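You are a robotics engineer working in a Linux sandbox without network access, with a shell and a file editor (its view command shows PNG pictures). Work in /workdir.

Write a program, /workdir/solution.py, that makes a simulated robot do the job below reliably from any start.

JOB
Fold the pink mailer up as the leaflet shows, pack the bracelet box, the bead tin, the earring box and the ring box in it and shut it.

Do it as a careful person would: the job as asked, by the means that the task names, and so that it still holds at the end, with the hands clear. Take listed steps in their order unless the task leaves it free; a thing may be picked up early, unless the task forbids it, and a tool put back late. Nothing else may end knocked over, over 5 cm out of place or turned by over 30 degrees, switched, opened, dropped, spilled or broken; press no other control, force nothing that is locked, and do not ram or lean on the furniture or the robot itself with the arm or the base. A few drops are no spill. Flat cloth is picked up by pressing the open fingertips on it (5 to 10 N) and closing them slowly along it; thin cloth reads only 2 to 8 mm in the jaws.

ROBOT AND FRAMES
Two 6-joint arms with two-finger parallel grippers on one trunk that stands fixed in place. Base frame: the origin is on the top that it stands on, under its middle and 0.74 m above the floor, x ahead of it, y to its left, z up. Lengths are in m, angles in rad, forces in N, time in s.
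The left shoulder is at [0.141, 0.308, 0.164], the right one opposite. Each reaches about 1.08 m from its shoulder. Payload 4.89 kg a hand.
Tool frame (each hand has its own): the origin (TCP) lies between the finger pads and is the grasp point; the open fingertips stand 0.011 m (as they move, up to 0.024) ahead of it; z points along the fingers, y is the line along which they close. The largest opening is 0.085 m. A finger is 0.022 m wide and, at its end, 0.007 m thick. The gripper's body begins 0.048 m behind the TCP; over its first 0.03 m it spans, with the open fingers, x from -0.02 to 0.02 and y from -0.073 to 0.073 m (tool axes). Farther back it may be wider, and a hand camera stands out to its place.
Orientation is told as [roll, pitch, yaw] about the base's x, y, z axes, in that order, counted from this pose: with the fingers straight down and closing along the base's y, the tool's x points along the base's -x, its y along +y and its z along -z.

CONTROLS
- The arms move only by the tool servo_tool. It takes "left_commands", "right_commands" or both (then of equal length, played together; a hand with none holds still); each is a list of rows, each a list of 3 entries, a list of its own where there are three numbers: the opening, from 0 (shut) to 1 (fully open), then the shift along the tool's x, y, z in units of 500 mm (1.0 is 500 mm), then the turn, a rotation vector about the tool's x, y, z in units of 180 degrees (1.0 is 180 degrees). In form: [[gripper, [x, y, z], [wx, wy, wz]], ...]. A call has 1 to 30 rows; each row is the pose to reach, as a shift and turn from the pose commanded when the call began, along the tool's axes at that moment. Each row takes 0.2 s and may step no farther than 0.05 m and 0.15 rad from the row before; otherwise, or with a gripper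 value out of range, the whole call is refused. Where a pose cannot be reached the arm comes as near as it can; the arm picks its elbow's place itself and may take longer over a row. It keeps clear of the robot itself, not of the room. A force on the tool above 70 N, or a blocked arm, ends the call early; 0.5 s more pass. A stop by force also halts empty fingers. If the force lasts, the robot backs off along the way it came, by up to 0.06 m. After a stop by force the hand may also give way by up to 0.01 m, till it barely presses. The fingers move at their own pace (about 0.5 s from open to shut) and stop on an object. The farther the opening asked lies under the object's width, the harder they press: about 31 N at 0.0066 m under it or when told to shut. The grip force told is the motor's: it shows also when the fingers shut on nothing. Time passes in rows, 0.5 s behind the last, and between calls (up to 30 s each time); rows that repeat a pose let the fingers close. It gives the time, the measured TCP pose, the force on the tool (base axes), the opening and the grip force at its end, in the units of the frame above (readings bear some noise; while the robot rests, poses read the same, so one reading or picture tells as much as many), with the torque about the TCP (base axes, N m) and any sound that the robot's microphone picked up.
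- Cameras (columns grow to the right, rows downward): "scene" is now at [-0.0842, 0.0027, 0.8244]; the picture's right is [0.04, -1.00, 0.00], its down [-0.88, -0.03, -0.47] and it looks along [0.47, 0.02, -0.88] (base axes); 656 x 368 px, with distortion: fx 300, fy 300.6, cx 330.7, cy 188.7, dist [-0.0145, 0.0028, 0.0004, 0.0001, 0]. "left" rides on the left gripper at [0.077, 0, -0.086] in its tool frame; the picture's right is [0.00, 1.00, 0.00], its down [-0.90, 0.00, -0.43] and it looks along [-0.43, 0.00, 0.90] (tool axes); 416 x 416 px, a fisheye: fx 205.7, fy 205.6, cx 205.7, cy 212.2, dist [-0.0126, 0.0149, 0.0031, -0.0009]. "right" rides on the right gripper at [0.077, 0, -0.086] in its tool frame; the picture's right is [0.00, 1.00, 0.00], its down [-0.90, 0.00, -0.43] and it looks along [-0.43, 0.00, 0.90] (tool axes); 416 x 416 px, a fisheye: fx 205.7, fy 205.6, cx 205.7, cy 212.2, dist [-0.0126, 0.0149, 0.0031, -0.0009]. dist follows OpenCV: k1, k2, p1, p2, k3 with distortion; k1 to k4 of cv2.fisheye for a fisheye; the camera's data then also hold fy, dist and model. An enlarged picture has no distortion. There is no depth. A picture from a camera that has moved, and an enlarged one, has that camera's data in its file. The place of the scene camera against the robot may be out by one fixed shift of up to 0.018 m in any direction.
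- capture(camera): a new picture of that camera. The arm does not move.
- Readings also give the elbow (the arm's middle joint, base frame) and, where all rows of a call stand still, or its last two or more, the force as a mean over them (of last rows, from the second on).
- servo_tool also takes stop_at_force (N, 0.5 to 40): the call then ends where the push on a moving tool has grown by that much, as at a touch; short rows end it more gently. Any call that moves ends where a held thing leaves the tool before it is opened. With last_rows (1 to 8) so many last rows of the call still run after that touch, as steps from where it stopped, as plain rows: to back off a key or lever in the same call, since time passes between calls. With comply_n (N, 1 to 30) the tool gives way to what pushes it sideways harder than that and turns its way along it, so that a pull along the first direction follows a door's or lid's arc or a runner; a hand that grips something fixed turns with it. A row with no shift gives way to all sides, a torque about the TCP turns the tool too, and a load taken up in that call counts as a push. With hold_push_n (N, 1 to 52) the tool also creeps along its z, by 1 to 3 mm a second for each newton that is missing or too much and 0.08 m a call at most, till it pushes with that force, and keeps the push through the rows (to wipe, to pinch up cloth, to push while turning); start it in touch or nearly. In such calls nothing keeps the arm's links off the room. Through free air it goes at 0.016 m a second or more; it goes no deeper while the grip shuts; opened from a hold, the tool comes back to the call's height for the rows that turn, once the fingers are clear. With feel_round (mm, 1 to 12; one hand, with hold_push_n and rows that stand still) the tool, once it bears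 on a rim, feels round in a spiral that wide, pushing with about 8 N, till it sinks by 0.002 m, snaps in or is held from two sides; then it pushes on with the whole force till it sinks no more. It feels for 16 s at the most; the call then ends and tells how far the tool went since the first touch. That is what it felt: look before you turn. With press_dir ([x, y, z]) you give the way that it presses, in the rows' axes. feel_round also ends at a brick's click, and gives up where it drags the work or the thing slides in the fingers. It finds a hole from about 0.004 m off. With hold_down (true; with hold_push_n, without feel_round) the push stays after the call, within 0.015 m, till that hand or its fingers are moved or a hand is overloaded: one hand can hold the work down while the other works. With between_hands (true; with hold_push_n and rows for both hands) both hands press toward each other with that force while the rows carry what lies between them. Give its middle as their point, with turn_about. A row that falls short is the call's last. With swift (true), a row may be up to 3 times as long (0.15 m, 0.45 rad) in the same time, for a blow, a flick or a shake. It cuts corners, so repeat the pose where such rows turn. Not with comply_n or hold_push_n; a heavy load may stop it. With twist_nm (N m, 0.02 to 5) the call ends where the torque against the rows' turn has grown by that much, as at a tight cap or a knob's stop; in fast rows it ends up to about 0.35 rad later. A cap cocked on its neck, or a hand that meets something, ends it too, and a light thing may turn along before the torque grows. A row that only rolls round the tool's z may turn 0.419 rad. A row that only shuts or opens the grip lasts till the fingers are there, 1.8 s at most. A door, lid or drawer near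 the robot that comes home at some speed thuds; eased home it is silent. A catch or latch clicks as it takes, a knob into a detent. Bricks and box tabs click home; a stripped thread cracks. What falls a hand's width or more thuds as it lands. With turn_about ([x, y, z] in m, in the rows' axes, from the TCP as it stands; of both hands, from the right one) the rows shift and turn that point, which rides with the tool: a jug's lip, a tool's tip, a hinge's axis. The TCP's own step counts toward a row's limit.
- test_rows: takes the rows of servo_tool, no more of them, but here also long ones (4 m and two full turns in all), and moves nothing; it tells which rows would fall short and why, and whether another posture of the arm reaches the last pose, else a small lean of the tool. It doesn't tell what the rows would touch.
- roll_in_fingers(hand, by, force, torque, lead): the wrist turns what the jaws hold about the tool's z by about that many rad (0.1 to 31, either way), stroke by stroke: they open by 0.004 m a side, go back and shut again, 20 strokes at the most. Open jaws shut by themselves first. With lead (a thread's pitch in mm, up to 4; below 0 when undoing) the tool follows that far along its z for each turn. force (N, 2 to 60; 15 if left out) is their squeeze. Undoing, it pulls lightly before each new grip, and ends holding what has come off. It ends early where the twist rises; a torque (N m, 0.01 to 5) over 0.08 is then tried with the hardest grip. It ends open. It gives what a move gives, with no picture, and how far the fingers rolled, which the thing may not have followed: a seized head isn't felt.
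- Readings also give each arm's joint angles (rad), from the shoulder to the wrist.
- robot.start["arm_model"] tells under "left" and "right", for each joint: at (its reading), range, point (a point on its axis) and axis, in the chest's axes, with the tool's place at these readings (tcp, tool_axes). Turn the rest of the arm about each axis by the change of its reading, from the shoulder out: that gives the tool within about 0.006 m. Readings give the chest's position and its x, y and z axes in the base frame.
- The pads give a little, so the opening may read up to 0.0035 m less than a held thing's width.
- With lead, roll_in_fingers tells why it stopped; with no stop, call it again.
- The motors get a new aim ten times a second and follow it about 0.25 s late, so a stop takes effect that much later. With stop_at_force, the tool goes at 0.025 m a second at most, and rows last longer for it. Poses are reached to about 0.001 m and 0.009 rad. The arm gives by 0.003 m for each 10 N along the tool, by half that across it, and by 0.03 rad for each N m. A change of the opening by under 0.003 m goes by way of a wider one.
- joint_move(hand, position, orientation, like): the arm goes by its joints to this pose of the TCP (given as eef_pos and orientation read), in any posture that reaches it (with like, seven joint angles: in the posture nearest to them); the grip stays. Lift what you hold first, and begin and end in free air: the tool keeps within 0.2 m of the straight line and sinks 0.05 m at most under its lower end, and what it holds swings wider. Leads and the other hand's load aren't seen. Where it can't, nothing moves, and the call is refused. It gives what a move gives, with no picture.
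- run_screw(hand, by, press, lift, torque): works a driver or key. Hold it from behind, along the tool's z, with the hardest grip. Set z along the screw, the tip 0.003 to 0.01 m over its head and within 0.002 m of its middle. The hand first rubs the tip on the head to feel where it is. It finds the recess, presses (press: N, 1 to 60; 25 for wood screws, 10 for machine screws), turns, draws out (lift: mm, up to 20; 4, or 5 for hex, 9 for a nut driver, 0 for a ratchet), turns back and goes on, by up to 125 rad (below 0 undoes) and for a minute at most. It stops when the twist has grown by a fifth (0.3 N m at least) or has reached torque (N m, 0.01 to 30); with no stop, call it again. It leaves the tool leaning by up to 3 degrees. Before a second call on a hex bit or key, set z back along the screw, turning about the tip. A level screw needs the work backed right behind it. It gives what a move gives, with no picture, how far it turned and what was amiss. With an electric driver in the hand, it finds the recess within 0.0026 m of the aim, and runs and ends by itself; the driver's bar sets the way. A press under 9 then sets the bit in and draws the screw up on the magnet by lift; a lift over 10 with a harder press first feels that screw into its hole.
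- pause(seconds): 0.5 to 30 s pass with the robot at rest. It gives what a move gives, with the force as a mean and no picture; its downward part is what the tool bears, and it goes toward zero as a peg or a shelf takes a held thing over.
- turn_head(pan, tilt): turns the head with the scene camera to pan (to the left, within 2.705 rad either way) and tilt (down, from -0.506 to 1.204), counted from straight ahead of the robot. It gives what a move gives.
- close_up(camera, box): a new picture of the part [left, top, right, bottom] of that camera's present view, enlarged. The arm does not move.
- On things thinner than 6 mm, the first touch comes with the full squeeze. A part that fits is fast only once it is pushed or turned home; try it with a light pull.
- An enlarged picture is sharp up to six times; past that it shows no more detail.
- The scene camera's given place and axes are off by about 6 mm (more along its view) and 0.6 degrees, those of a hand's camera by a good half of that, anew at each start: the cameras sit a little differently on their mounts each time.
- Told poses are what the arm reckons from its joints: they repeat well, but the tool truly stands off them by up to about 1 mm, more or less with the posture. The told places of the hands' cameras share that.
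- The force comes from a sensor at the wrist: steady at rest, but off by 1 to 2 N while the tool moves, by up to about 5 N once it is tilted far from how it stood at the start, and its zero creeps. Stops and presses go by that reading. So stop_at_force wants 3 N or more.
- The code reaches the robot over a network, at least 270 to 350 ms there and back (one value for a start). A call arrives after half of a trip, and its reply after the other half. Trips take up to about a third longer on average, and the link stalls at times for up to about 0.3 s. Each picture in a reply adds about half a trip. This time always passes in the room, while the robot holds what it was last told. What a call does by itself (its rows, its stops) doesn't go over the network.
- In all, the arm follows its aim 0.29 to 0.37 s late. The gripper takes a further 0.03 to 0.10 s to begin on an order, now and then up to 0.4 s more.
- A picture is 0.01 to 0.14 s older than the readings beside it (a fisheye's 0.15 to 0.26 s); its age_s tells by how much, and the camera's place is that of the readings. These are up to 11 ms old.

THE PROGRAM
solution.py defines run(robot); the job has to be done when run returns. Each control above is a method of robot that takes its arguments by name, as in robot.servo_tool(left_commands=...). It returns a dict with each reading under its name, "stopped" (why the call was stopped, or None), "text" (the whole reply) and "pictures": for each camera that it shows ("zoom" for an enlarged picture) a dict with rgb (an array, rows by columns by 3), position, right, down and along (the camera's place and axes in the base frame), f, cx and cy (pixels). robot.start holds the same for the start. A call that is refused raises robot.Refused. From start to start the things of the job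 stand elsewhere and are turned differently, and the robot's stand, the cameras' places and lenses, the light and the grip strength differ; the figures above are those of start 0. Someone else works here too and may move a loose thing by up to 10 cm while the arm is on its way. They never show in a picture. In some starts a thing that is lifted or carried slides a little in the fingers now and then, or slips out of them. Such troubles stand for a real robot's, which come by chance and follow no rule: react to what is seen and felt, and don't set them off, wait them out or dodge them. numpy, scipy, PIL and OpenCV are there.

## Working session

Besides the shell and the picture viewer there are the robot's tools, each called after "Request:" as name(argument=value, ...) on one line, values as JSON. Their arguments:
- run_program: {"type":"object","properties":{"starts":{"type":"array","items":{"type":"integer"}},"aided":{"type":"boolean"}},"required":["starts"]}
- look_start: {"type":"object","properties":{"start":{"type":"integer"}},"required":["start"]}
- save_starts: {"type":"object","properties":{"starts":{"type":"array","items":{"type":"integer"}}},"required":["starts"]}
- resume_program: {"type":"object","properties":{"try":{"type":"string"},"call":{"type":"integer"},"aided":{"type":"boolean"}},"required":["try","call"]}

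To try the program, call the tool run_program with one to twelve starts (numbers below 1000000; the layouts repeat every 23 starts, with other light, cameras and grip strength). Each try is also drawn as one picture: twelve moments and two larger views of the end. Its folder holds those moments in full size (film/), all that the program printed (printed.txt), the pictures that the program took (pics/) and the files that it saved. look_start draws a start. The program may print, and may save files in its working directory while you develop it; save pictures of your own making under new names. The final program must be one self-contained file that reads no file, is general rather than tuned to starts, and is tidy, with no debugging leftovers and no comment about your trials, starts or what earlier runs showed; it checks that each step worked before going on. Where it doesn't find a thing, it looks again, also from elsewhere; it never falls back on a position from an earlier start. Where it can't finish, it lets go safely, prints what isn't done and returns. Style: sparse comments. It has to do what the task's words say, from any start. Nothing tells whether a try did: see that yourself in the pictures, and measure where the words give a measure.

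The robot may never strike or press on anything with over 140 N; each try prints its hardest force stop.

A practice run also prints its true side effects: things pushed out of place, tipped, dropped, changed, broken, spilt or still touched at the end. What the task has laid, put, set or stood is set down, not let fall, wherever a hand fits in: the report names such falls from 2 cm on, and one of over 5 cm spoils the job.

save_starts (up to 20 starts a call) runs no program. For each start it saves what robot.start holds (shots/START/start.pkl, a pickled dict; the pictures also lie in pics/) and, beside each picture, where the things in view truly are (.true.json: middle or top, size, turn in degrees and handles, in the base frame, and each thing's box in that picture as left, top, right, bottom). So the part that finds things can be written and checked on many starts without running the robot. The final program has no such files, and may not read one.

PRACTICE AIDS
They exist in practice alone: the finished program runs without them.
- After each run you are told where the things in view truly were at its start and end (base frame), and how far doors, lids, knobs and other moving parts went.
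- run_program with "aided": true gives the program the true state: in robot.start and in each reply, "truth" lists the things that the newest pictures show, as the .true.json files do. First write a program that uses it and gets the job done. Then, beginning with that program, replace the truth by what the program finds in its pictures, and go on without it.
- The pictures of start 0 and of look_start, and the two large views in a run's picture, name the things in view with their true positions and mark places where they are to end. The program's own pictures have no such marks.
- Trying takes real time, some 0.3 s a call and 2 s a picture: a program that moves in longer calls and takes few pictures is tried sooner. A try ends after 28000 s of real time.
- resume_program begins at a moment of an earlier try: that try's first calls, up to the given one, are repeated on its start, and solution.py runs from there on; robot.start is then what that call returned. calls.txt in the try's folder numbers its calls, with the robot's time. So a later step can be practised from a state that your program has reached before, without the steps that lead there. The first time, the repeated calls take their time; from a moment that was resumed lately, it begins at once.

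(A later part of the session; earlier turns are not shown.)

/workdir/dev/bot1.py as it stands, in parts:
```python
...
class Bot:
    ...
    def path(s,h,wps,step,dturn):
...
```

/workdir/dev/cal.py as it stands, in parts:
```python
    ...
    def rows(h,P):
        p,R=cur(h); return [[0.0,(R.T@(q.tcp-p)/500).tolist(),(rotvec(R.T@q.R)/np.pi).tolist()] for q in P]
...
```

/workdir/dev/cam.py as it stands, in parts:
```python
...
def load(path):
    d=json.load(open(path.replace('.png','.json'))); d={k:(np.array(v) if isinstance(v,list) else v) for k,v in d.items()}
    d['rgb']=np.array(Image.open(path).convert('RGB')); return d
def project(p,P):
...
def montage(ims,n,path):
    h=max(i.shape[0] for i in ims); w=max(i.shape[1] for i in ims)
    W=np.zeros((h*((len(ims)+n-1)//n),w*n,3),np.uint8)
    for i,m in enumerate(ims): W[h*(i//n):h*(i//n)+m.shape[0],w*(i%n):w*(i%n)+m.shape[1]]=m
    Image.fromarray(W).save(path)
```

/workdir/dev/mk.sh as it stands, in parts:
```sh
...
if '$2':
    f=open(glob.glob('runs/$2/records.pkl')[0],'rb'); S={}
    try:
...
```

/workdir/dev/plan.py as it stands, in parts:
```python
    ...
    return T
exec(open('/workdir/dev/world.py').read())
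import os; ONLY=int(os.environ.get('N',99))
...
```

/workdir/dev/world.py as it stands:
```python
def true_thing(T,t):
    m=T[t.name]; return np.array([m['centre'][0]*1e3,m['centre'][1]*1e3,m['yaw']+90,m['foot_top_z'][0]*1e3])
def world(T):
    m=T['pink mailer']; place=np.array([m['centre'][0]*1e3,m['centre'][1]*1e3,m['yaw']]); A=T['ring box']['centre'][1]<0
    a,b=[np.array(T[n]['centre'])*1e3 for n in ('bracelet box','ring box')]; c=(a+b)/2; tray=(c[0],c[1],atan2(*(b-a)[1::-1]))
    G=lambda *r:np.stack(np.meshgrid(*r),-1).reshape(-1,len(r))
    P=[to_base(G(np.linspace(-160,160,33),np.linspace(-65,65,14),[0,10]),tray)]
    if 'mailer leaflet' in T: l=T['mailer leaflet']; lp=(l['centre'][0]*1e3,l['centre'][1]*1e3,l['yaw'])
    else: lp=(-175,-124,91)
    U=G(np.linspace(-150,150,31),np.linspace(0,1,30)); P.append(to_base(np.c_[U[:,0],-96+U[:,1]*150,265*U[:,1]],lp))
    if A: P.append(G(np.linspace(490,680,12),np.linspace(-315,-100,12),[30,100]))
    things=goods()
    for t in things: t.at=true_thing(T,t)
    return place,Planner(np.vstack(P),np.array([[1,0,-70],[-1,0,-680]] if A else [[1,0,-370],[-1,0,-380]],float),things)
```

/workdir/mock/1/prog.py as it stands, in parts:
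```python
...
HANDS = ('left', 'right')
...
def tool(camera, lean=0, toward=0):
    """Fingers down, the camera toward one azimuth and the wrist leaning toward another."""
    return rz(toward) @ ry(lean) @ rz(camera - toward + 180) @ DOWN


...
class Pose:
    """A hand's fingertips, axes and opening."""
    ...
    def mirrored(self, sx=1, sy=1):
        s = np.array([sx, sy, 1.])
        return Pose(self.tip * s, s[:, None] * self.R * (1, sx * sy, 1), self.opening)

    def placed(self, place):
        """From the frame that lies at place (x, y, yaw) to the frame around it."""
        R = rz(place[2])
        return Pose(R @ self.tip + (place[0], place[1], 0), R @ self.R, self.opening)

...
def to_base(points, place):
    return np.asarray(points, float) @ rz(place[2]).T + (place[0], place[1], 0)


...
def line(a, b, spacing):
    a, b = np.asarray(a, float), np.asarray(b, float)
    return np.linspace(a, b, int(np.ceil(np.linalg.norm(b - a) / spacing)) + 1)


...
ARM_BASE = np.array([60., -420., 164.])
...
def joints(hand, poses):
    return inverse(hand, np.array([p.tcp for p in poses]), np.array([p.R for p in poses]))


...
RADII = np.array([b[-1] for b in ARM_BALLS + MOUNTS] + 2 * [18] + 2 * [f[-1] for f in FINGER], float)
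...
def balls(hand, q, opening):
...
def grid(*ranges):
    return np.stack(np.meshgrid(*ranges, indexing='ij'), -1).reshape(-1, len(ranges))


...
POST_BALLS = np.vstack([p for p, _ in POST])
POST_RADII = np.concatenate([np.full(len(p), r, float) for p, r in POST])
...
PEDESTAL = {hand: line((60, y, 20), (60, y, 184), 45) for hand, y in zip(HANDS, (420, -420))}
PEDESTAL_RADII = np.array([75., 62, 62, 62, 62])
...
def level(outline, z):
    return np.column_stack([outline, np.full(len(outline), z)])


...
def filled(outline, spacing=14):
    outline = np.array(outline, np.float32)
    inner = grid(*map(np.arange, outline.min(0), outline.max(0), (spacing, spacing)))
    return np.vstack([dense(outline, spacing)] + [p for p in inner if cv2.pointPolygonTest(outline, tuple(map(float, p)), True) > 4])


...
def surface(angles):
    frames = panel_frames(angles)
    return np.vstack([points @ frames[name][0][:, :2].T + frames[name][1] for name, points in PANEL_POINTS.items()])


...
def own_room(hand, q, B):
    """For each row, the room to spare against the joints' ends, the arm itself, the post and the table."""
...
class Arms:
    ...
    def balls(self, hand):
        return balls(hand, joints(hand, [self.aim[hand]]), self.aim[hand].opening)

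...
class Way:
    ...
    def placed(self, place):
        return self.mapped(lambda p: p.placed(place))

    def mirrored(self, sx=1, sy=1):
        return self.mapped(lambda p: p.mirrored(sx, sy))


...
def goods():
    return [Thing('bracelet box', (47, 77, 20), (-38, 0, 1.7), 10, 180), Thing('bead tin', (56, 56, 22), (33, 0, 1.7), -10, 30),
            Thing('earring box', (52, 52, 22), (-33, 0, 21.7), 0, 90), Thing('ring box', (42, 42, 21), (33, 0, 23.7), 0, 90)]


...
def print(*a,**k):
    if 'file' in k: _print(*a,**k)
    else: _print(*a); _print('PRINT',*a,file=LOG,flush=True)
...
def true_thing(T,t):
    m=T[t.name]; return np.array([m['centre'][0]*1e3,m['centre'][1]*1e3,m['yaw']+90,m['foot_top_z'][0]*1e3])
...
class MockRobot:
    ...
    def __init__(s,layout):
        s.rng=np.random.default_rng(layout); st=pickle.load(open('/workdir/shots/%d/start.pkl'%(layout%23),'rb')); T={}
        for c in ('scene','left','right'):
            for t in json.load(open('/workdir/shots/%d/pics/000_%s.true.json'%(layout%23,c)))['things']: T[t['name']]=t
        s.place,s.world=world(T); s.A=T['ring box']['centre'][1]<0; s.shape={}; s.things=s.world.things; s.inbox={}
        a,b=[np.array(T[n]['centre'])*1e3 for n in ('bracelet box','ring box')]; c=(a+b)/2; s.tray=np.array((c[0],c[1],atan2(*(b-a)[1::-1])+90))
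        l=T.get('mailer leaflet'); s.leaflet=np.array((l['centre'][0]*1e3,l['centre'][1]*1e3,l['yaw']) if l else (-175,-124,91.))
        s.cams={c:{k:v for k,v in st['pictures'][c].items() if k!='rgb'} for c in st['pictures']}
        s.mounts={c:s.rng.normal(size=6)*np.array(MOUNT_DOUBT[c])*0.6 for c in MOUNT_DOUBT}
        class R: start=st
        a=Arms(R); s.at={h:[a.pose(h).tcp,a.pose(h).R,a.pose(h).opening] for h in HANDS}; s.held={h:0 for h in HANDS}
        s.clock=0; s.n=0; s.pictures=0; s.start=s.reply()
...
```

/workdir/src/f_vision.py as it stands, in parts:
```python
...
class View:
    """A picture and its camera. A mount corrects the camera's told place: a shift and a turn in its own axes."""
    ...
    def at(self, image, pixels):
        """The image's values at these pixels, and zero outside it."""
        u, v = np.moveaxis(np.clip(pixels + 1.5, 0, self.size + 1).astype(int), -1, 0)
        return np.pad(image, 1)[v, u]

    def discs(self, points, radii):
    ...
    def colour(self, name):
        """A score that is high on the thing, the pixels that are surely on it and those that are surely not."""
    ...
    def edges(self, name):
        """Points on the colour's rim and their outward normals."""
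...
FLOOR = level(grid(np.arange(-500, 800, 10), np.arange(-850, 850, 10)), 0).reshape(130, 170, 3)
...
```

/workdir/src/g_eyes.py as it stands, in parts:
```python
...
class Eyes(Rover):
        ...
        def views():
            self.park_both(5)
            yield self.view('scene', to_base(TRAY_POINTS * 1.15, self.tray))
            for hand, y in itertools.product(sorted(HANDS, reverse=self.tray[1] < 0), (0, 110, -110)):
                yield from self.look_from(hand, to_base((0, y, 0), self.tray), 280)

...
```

```bash
cd /workdir; for s in 0 1 2 3 4 5 12 15 16 19 21; do echo "== $s" $(grep -E 'spot' runs/038_start$s/log.txt | sed -E 's/  spot (.)[a-z]* [0-9]+ (..)[a-z ]*.*error/\1-\2/' | tr -s ' '); done
```

```text
== 0 s-br [ 1.5 -0.4 -0.4 0.1] s-be [ 2.8 -0.2 0. -0.1] s-ea [ 1. -0.2 3.3 -0. ] s-ri [ 2.2 0.6 1. -0.1] r-br [1.2 1.9 0. 0.3] r-be [ 0.5 1.9 0. -0.5] r-ea [-1.5 0.9 -0.6 -0. ] r-ri [999. 999. 9. 999.]
== 1 s-br [-0.5 1.4 -0.1 0.1] s-be [-0.9 2.4 0. -0.1] s-ea [999. 999. 9. 999.] s-ri [-0.5 1.8 -0.5 -0. ] l-br [-2.4 0.8 1.5 0.2] l-be [-0.7 2. 0. -0.2] l-ea [-1.4 2.5 0.3 -0.1] l-ri [ 0.2 -0.3 -3.8 -0. ]
== 2 s-br [ 1.3 -2. -0.2 -0.1] s-be [ 1.5 -1.5 0. -0.2] s-ea [-0.8 -2.5 -0.5 -0. ] s-ri [ 0.8 -1.4 -0.3 -0.1] l-br [-0.7 0.2 0.2 0.3] l-be [-1.7 -0.7 0. -0.5] r-ea [999. 999. 9. 999.] l-ri [-2.1 0.7 -2.2 -0. ]
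== 3 s-br [-1.7 1.5 0. -0.2] s-be [-1.7 0.9 0. -0.1] s-ea [999. 999. 9. 999.] s-ri [-0.4 -0.5 -1.1 -0. ] l-br [-0.6 -0.9 0.2 0.2] l-be [-0.3 0.7 0. -0.6] l-ea [999. 999. 9. 999.] l-ri [-2.4 0. 3. 0. ]
== 4 s-br [ 0.2 -2.5 -0.2 0.1] s-be [ 0.7 -2.8 0. -0.1] s-ea [ 0.1 -4.1 0.3 -0. ] s-ri [ 1.2 -2.4 1. -0. ] l-br [-1.1 -0.2 -0.5 0.1] r-be [-0.7 -0.3 0. -0.3] r-ea [ 4.9 -3.8 1.2 -0. ] r-ri [ 0.9 0.2 -3. -0.1]
== 5 s-br [ 1. 0.7 -0. 0. ] s-be [ 0.9 1.3 0. -0.1] s-ea [999. 999. 9. 999.] s-ri [ 1.6 1.1 0.2 -0.1] l-br [ 0.3 0.5 -0.3 0.4] l-be [-0.5 1.8 0. -0.2] l-ea [-1.3 -0.2 -2. -0.1] l-ri [-0.6 -0.6 1. -0.1]
== 12 s-br [ 1.7 0.1 -0.4 0.1] s-be [ 2.7 1. 0. -0.1] s-ea [ 1. -0.7 -0.9 -0. ] s-ri [ 2.2 0.3 -0.3 -0. ] l-br [-0.2 -0.5 0.3 0.3] r-be [-0.1 2.8 0. -0.3] r-ea [-0.4 -0. 0.1 -0.1] r-ri [-0.3 1.1 0.2 -0.1]
== 15 s-br [999. 999. -81. 999.] s-be [-0.9 1. 0. 0. ] s-ea [999. 999. 9. 999.] s-ri [-1. 2.3 -2.2 0. ] l-br [-0.5 0.6 -1. 0.3] l-be [-0.4 1. 0. -0.4] l-ea [999. 999. 9. 999.] l-ri [-1. 0.5 -1.5 -0.1]
== 16 s-br [999. 999. -81. 999.] s-be [999. 999. 0. 999.] s-ea [-2.8 -2.1 0.6 -0. ] s-ri [-1.2 -1.3 0.4 -0.1] r-br [999. 999. -81. 999.] l-be [999. 999. 0. 999.] l-ea [999. 999. 9. 999.] l-ri [-0.5 0.8 1.3 -0.2]
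== 19 s-br [ 4.1 -0.7 -0.8 -5.9] s-be [ 1.8 -2.6 0. -0.1] s-ea [-0.9 -3.9 -1. -0. ] s-ri [ 1.2 -2.2 0.2 -0.1] r-br [-1.3 1.3 -0.5 -5.7] r-be [-0.3 -0.3 0. -0.6] l-ea [-0.2 -3. -0.3 -0.2] l-ri [ 0. -0.5 0.4 -0.2]
== 21 s-br [ 0.8 1. -1.4 0.1] s-be [ 1. 1.4 0. -0.1] s-ea [-1.2 3.2 -2.3 0. ] s-ri [-0.3 1.1 -0.1 -0.1] l-br [ 0.8 -1.2 -0.9 0.1] l-be [ 0.5 0.8 0. -0.5] l-ea [999. 999. 9. 999.] l-ri [-0.3 -0.2 -1. -0.2]
```

```bash
cd /workdir; cat > dev/vt.py <<'EOF'
"""vision test helpers on the records of real runs"""
import sys,json,time,glob,pickle,os; import numpy as np
exec(''.join(open(f).read() for f in sorted(glob.glob('/workdir/src/[a-g]_*.py'))))
exec(open('/workdir/dev/world.py').read())
from cam import montage
from PIL import Image
np.set_printoptions(precision=1,suppress=True,linewidth=200)
def short(n): return n[0] if isinstance(n,str) else 'rl'[n[1]<0]+''.join(w[0] for w in n[0].split())
def shown(shape): return ' '.join('%s=%.0f'%(short(n),v) for n,v in shape.items())
class Run:
    def __init__(s,name):
        s.dir='/workdir/runs/'+name if 'mock' not in name else '/workdir/'+name; s.views={}; s.fits=[]; s.states={}; s.name=name
        f=open(s.dir+'/records.pkl','rb')
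        try:
            while 1:
                k,d=pickle.load(f)
                if k=='view': s.views[d['n']]=d
                elif k=='fit': s.fits.append(d)
                else: s.states[d['n']]=d
        except (EOFError,pickle.UnpicklingError): pass
        s.mounts=s.views[max(s.views)]['mounts']
    def rgb(s,n): return np.array(Image.open(glob.glob(s.dir+'/pics/%03d_*.png'%n)[0]).convert('RGB'))
    def view(s,n,mounts=None):
        d=s.views[n]; aim={h:Pose(*v) for h,v in d['aim'].items()}
        known=np.vstack([balls(h,joints(h,[aim[h]]),aim[h].opening)[0] for h in HANDS]+[POST_BALLS[:29],*PEDESTAL.values()])
        radii=np.concatenate([RADII,RADII,POST_RADII[:29],PEDESTAL_RADII,PEDESTAL_RADII])
        v=View(d['camera'],dict(d['picture'],rgb=s.rgb(n)),s.mounts if mounts is None else mounts,known,radii,np.zeros((0,3)) if d['clutter'] is None else d['clutter'].astype(float)); v.n=n; v.d=d
        return v
def true_place(T,name='pink mailer'): m=T[name]; return np.array([m['centre'][0]*1e3,m['centre'][1]*1e3,m['yaw']])
def zero(): return {c:np.zeros(6) for c in ('scene','left','right')}
def draw(v,name,outl=None,mount=None,k=1):
    im=v.picture['rgb'].copy(); _,i,o=v.colour(name)
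    im[v.hidden]=im[v.hidden]*0.6; im=cv2.resize(im,None,fx=k,fy=k,interpolation=cv2.INTER_LINEAR)
    for o in outl or (): cv2.polylines(im,[np.int32(16*((v.project(o,mount)+.5)*k-.5))],True,(0,0,255),1,cv2.LINE_AA,4)
    e=np.int_((v.edges(name)[0]+.5)*k); im[e[:,1],e[:,0]]=(255,255,0)
    return im
S38=[0,1,2,3,4,5,12,15,16,19,20,21]
EOF
dev/py -c "
from vt import *
ims=[]
for s in (16,19,21,20,0,15):
    r=Run('038_start%d'%s); ims.append(r.rgb(min(r.views)))
montage(ims,2,'m1.png')"
```

```text
Traceback (most recent call last):
  File "<string>", line 5, in <module>
    r=Run('038_start%d'%s); ims.append(r.rgb(min(r.views)))
                                       ~~~~~^^^^^^^^^^^^^^
  File "/workdir/dev/vt.py", line 22, in rgb
    def rgb(s,n): return np.array(Image.open(glob.glob(s.dir+'/pics/%03d_*.png'%n)[0]).convert('RGB'))
                                             ~~~~~~~~~~~~~~~~~~~~~~~~~~~~~~~~~~~~~^^^
IndexError: list index out of range
```

View /workdir/m1.png

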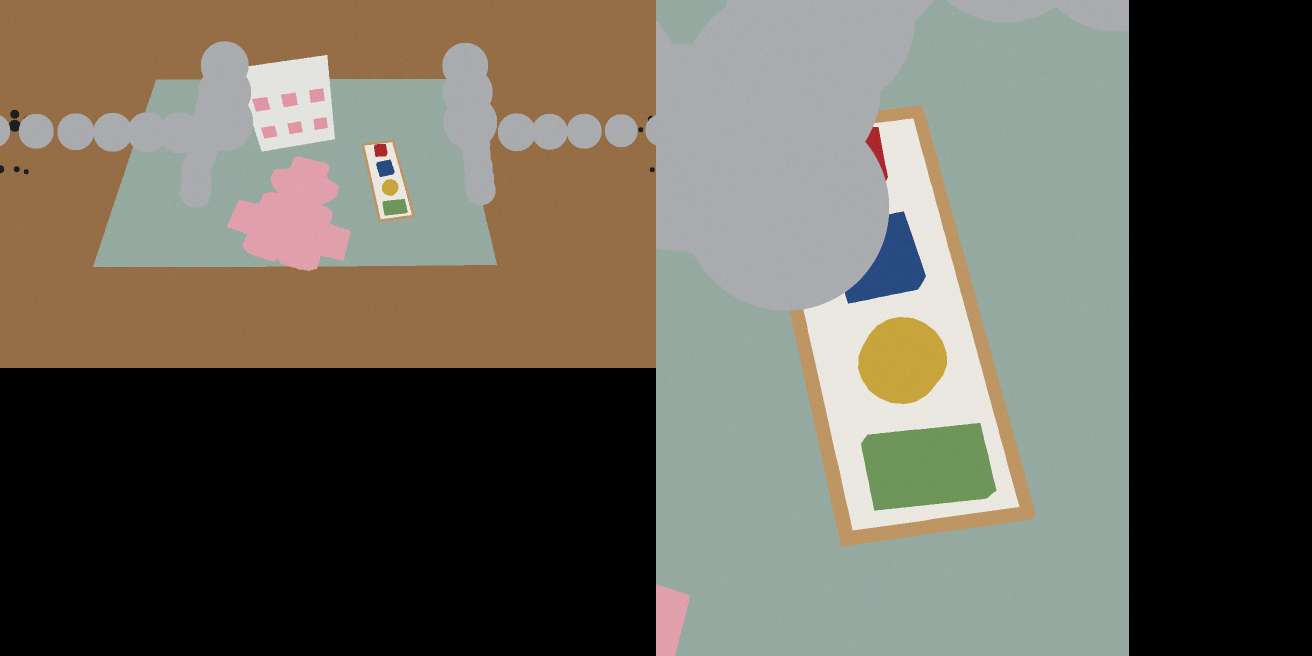

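```bash
cd /workdir; ls runs/038_start16/pics | grep png | tr '\n' ' '; dev/py -c "
from vt import *
r=Run('038_start16'); print([(n,d['camera']) for n,d in r.views.items()])"; head -12 runs/038_start16/calls.txt
```

```text
000_left.png 000_right.png 000_scene.png 007_scene.png 008_zoom.png 012_left.png 015_left.png 021_right.png 023_right.png 029_scene.png 030_zoom.png 034_left.png 037_left.png 043_right.png 045_right.png 051_zoom.png 058_right.png 063_left.png 066_left.png 071_left.png [(5, 'scene'), (6, 'scene'), (9, 'left'), (11, 'left'), (15, 'right'), (17, 'right'), (21, 'scene'), (22, 'scene'), (25, 'left'), (27, 'left'), (31, 'right'), (33, 'right'), (37, 'scene'), (41, 'right'), (45, 'left'), (47, 'left'), (51, 'left')]
1 1.3 s turn_head
2 2.9 s servo_tool
3 6.2 s servo_tool
4 11.3 s servo_tool
5 11.6 s capture
6 14.3 s close_up
7 20.1 s servo_tool
8 21.9 s servo_tool
9 22.3 s capture
10 25.8 s servo_tool
11 26.1 s capture
12 30.9 s servo_tool
```

```bash
cd /workdir; python3 - <<'EOF'
p='dev/vt.py'; s=open(p).read()
s=s.replace("""    def rgb(s,n): return np.array(Image.open(glob.glob(s.dir+'/pics/%03d_*.png'%n)[0]).convert('RGB'))""",
"""        pics=sorted((f for f in glob.glob(s.dir+'/pics/*.png') if not os.path.basename(f).startswith('000')),key=lambda f:int(os.path.basename(f).split('_')[0]))
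        s.files=dict(zip(s.views,pics[-len(s.views):] if len(pics)>len(s.views)+1 else pics))
    def rgb(s,n): return np.array(Image.open(s.files[n]).convert('RGB'))""")
open(p,'w').write(s)
EOF
dev/py -c "
from vt import *
ims=[]
for s in (16,19,21,20,0,15):
    r=Run('038_start%d'%s); ims.append(r.rgb(min(r.views)))
montage(ims,2,'m1.png')"
```

```text
(no output)
```

View /workdir/m1.png

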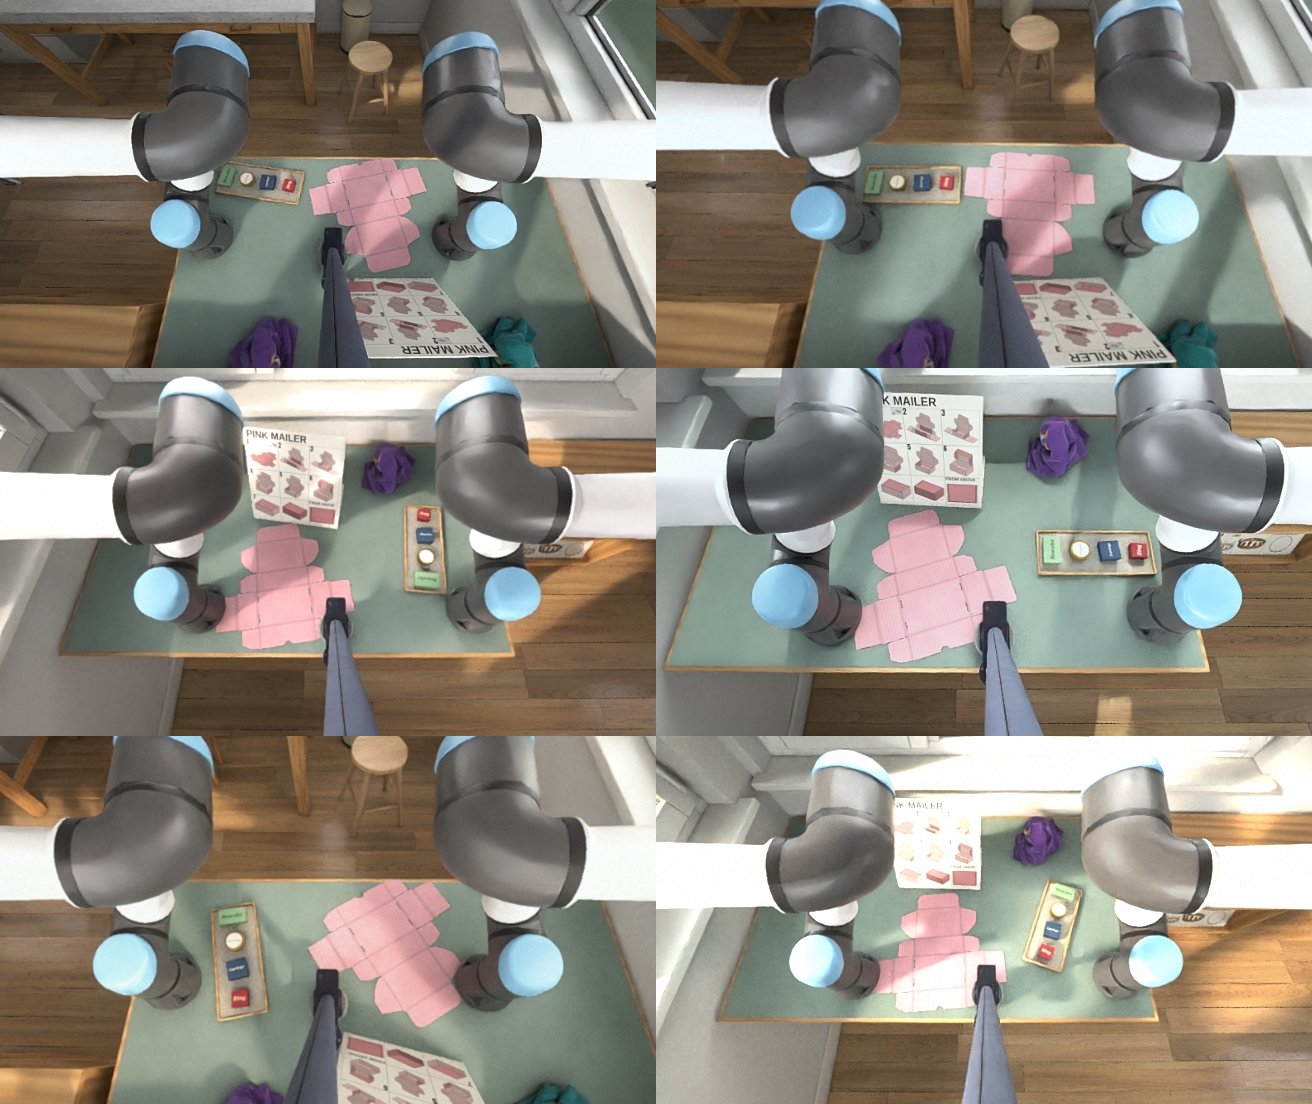

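```bash
cd /workdir; cat > dev/v4.py <<'EOF'
from vt import *
r=Run('038_start21'); v=r.view(min(r.views)); P=FLOOR[(FLOOR[...,0]>-300)&(FLOOR[...,0]<600)&(np.abs(FLOOR[...,1])<470)]; ims=[]
for turn,radius,z in ((0,330,360),(0,480,360),(-35,330,360),(-25,480,360),(-70,280,360),(-40,480,360),(-45,450,330),(-15,560,360)):
    B=[]
    for hand,s in zip(HANDS,(-1,1)):
        p=Pose((radius,0,z),tool(160)).placed((*ARM_BASE[:2],turn)).mirrored(1,s); q=joints(hand,[p]); B.append(balls(hand,q,0)[0])
    m=v.discs(np.vstack(B),np.tile(RADII,2)); print(turn,radius,z,'hidden %.2f'%v.at(m,v.project(P)).mean(),'room %.0f'%own_room(hand,q,B[-1][None])[0],q[0])
EOF
dev/py dev/v4.py
```

```text
0 330 360 hidden 0.13 room 62 [-24.  -25.4 103.9  78.5  90.   -4. ]
0 480 360 hidden 0.12 room 62 [-16.2  -3.9  88.4  84.4  90.    3.8]
-35 330 360 hidden 0.13 room 62 [-59.  -25.4 103.9  78.5  90.   -4. ]
-25 480 360 hidden 0.10 room 62 [-41.2  -3.9  88.4  84.4  90.    3.8]
-70 280 360 hidden 0.09 room 62 [-98.6 -33.  107.4  74.4  90.   -8.6]
-40 480 360 hidden 0.08 room 37 [-56.2  -3.9  88.4  84.4  90.    3.8]
-45 450 330 hidden 0.07 room 25 [-62.3  -8.4  96.7  88.3  90.    2.7]
-15 560 360 hidden 0.12 room 62 [-28.8   7.3  76.8  84.1  90.    6.2]
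```

```bash
cd /workdir; cat > dev/v4.py <<'EOF'
from vt import *
ims=[]
for s in (16,19,21,15,20,5):
    r=Run('038_start%d'%s); v=r.view(min(r.views)); T=r.views[max(r.views)]['truth']
    a,b=[np.array(T[n]['centre'])*1e3 for n in ('bracelet box','ring box')]; c=(a+b)/2
    u=v.project(c).astype(int); sl=np.s_[max(u[1]-65,0):u[1]+65,u[0]-70:u[0]+70]
    big=lambda m:cv2.resize(np.uint8(m),None,fx=2.3,fy=2.3,interpolation=cv2.INTER_NEAREST)
    m=np.zeros_like(v.picture['rgb']); m[v.mat]=(0,120,0); m[v.wood]=(200,120,0); m[v.hidden]+=np.uint8((0,0,100))
    ims+=[big(np.clip(v.rgb[sl],0,255)),big(m[sl])]
montage(ims,4,'m1.png')
EOF
dev/py dev/v4.py
```

```text
(no output)
```

View /workdir/m1.png

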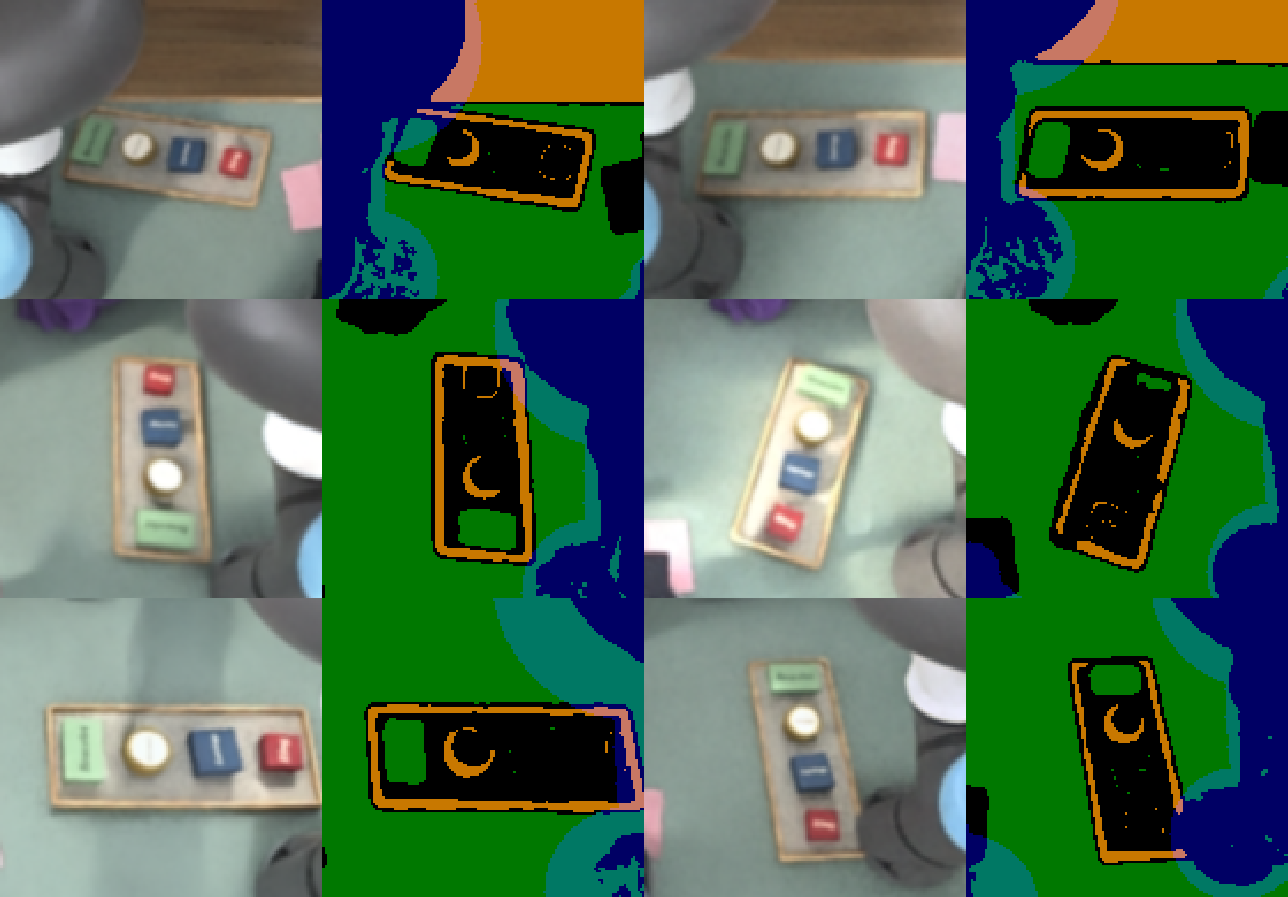

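```bash
cd /workdir; cat > dev/v5.py <<'EOF'
from vt import *
ims=[]; rows=[]
for s in S38:
    r=Run('038_start%d'%s)
    if s==20: continue
    ns=[n for n,d in r.views.items() if d['by'] in('views','script')]
    for n in ns:
        v=r.view(n); T=v.d['truth']
        for t in goods():
            at=true_thing(T,t); P=to_base(level(filled(0.8*t.outline,4),t.size[2]+6),at); px=v.project(P)
            if (px.min(0)<0).any() or (px.max(0)>v.size-1).any() or v.at(v.hidden,px).mean()>0.3: continue
            rows.append((t.name,s,v.camera,*[np.median(v.at(a,px)) for a in ((v.hue+90)%360-90,v.saturation*100,v.value)]))
    if s in(1,3,15,16):
        for n in ns[:1]+ns[3:4]: im=r.rgb(n); ims.append(cv2.resize(im,None,fx=330/max(im.shape),fy=330/max(im.shape),interpolation=cv2.INTER_AREA))
for t in goods():
    for cam in ('scene','hand'):
        a=np.array([x[3:] for x in rows if x[0]==t.name and (x[2]=='scene')==(cam=='scene')]); print(t.name,cam,len(a),'min',a.min(0),'p10',np.percentile(a,10,0),'med',np.median(a,0),'max',a.max(0))
montage(ims,4,'m1.png')
EOF
dev/py dev/v5.py
```

```text
bracelet box scene 9 min [ 63.5   4.3 129.3] p10 [100.6  16.2 167.8] med [117.9  19.7 215.2] max [123.7  22.4 254.8]
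bracelet box hand 41 min [ 67.2   8.5 124. ] p10 [105.8  15.1 147.9] med [118.1  19.9 206.3] max [136.   28.7 255.2]
bead tin scene 11 min [ 48.    0.3 210.3] p10 [ 56.    0.6 222.3] med [ 57.9   2.9 245.5] max [211.5   8.4 255.6]
bead tin hand 41 min [ 24.1   0.4 186.7] p10 [ 38.7   1.2 210.4] med [ 61.    4.6 242.5] max [216.6  30.5 255.7]
earring box scene 11 min [212.6  34.6 109. ] p10 [212.7  36.7 112.5] med [213.3  42.  143.3] max [214.3  46.3 220.4]
earring box hand 44 min [210.4  12.4  92.1] p10 [211.5  28.8 105.9] med [213.2  36.6 132.2] max [245.5  46.  187. ]
ring box scene 11 min [ -3.5  49.2 164.1] p10 [ -3.3  49.6 168.2] med [ -3.1  58.6 192.5] max [ -2.2  64.7 246.1]
ring box hand 43 min [ -5.   24.2 143.2] p10 [ -3.4  35.4 154.6] med [ -2.4  49.3 191.9] max [  4.   66.6 251. ]
```

View /workdir/m1.png

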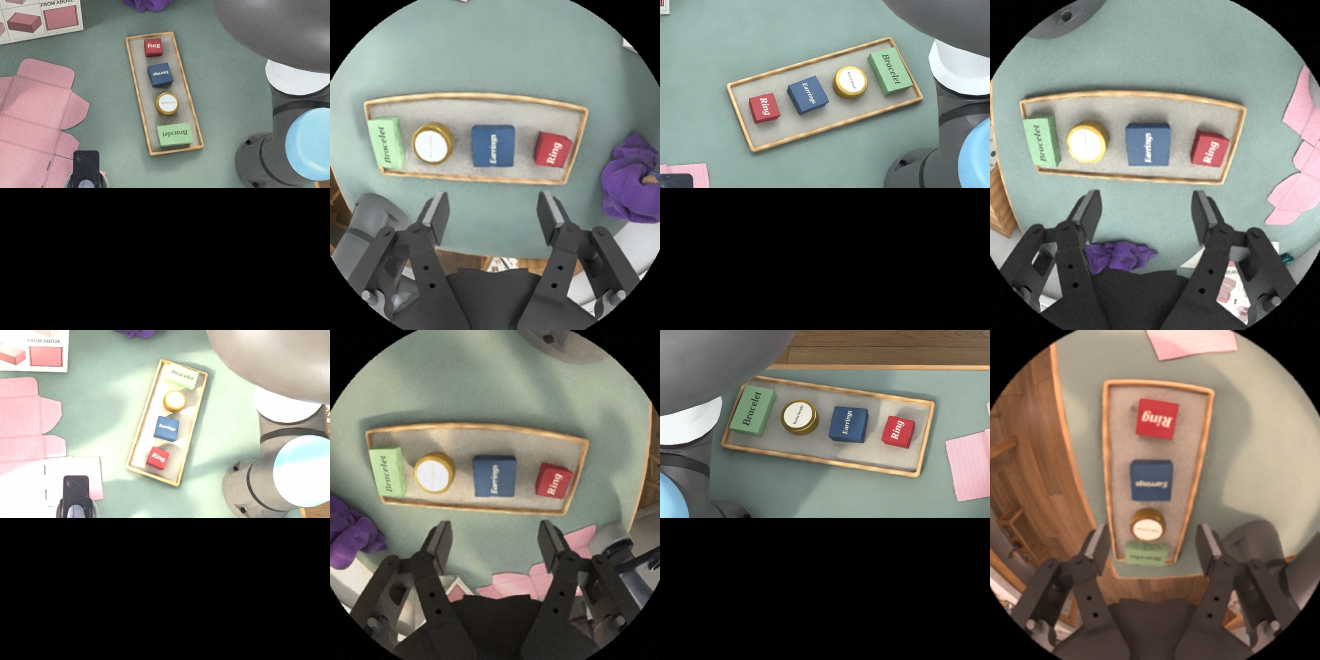

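```bash
cd /workdir; cat > dev/v6.py <<'EOF'
from vt import *
for s in S38:
    r=Run('038_start%d'%s); out={}
    for n in list(r.views)[:14]:
        v=r.view(n); T=v.d['truth']; place=true_place(T)
        P=level(grid(np.arange(-40,340,6),np.arange(-450,450,6)),0); a,b=[np.array(T[n]['centre'])*1e3 for n in ('bracelet box','ring box')]
        P=P[(cKDTree(to_base(surface({}),place)).query(P)[0]>25)&(cKDTree(line(a,b,10)).query(P)[0]>110)]
        px=v.project(P); ok=v.at(~v.hidden,px); rgb=cv2.GaussianBlur(np.float32(v.picture['rgb']),(0,0),1)
        c=np.stack([v.at(rgb[...,k],px[ok]) for k in range(3)],1); c=c[c.max(1)<245]
        if len(c)>50: out.setdefault(v.camera,[]).append('%.0f/%.0f/%.0f'%(100*np.median(c[:,0]/c[:,1]),100*np.median(c[:,2]/c[:,1]),np.median(c[:,1])))
    print(s,*['%s: %s'%(c[0],' '.join(x)) for c,x in out.items()])
EOF
dev/py dev/v6.py
```

```text
0 s: 92/89/151 92/89/156 93/89/165 l: 93/93/193 93/93/178 r: 92/92/136 93/92/150 93/91/148 93/91/172 92/92/179 92/92/146
1 s: 86/94/124 87/94/141 87/95/147 l: 87/97/147 87/96/168 88/97/186 89/96/195 88/97/178 89/97/193 r: 89/94/165 89/94/148
2 s: 85/96/132 86/96/145 86/96/145 l: 88/102/165 88/102/171 88/103/171 88/102/156 88/102/157 r: 92/95/168 92/95/161 93/95/185
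3 s: 85/96/160 85/96/176 86/96/177 l: 88/97/184 87/96/177 88/96/173 89/97/165 88/97/188 88/96/159 r: 91/96/213 91/96/210
4 s: 89/94/148 90/94/182 90/94/177 l: 86/102/180 86/102/178 86/102/173 r: 88/99/186 88/99/189 88/99/196 88/99/197 88/99/198
5 s: 85/102/150 85/102/172 85/102/171 l: 89/99/162 89/99/152 90/99/137 90/100/154 89/99/168 89/99/153 r: 90/99/188 90/98/182
12 s: 90/92/164 90/92/166 90/92/167 l: 93/90/198 93/90/196 92/90/165 r: 91/92/145 92/91/160 92/91/173 92/91/183 92/91/181
15 s: 89/90/186 89/92/213 89/91/217 l: 91/90/150 91/90/133 93/90/150 94/89/168 93/89/155 93/89/163 r: 90/90/164 90/90/172
16 s: 89/93/146 89/93/165 89/93/146 89/93/166 89/93/167 l: 108/87/189 108/87/180 108/87/168 108/87/158 r: 89/94/167 89/94/180 89/94/167 89/94/167 90/95/187
19 s: 88/93/164 88/93/162 88/93/165 l: 96/91/181 96/90/164 95/90/163 95/90/160 r: 93/92/171 93/92/173 93/92/181 93/92/183
20 s: 86/95/174 86/95/169 86/95/174 86/95/169 86/95/173 86/95/169 l: 90/95/195 90/95/187 89/95/180 90/95/181 r: 91/94/183 90/94/198 91/94/186 90/94/196
21 s: 91/91/160 92/91/189 92/91/196 l: 89/94/150 89/94/139 89/95/161 90/95/178 90/95/172 91/94/174 r: 90/93/136 90/94/167
```

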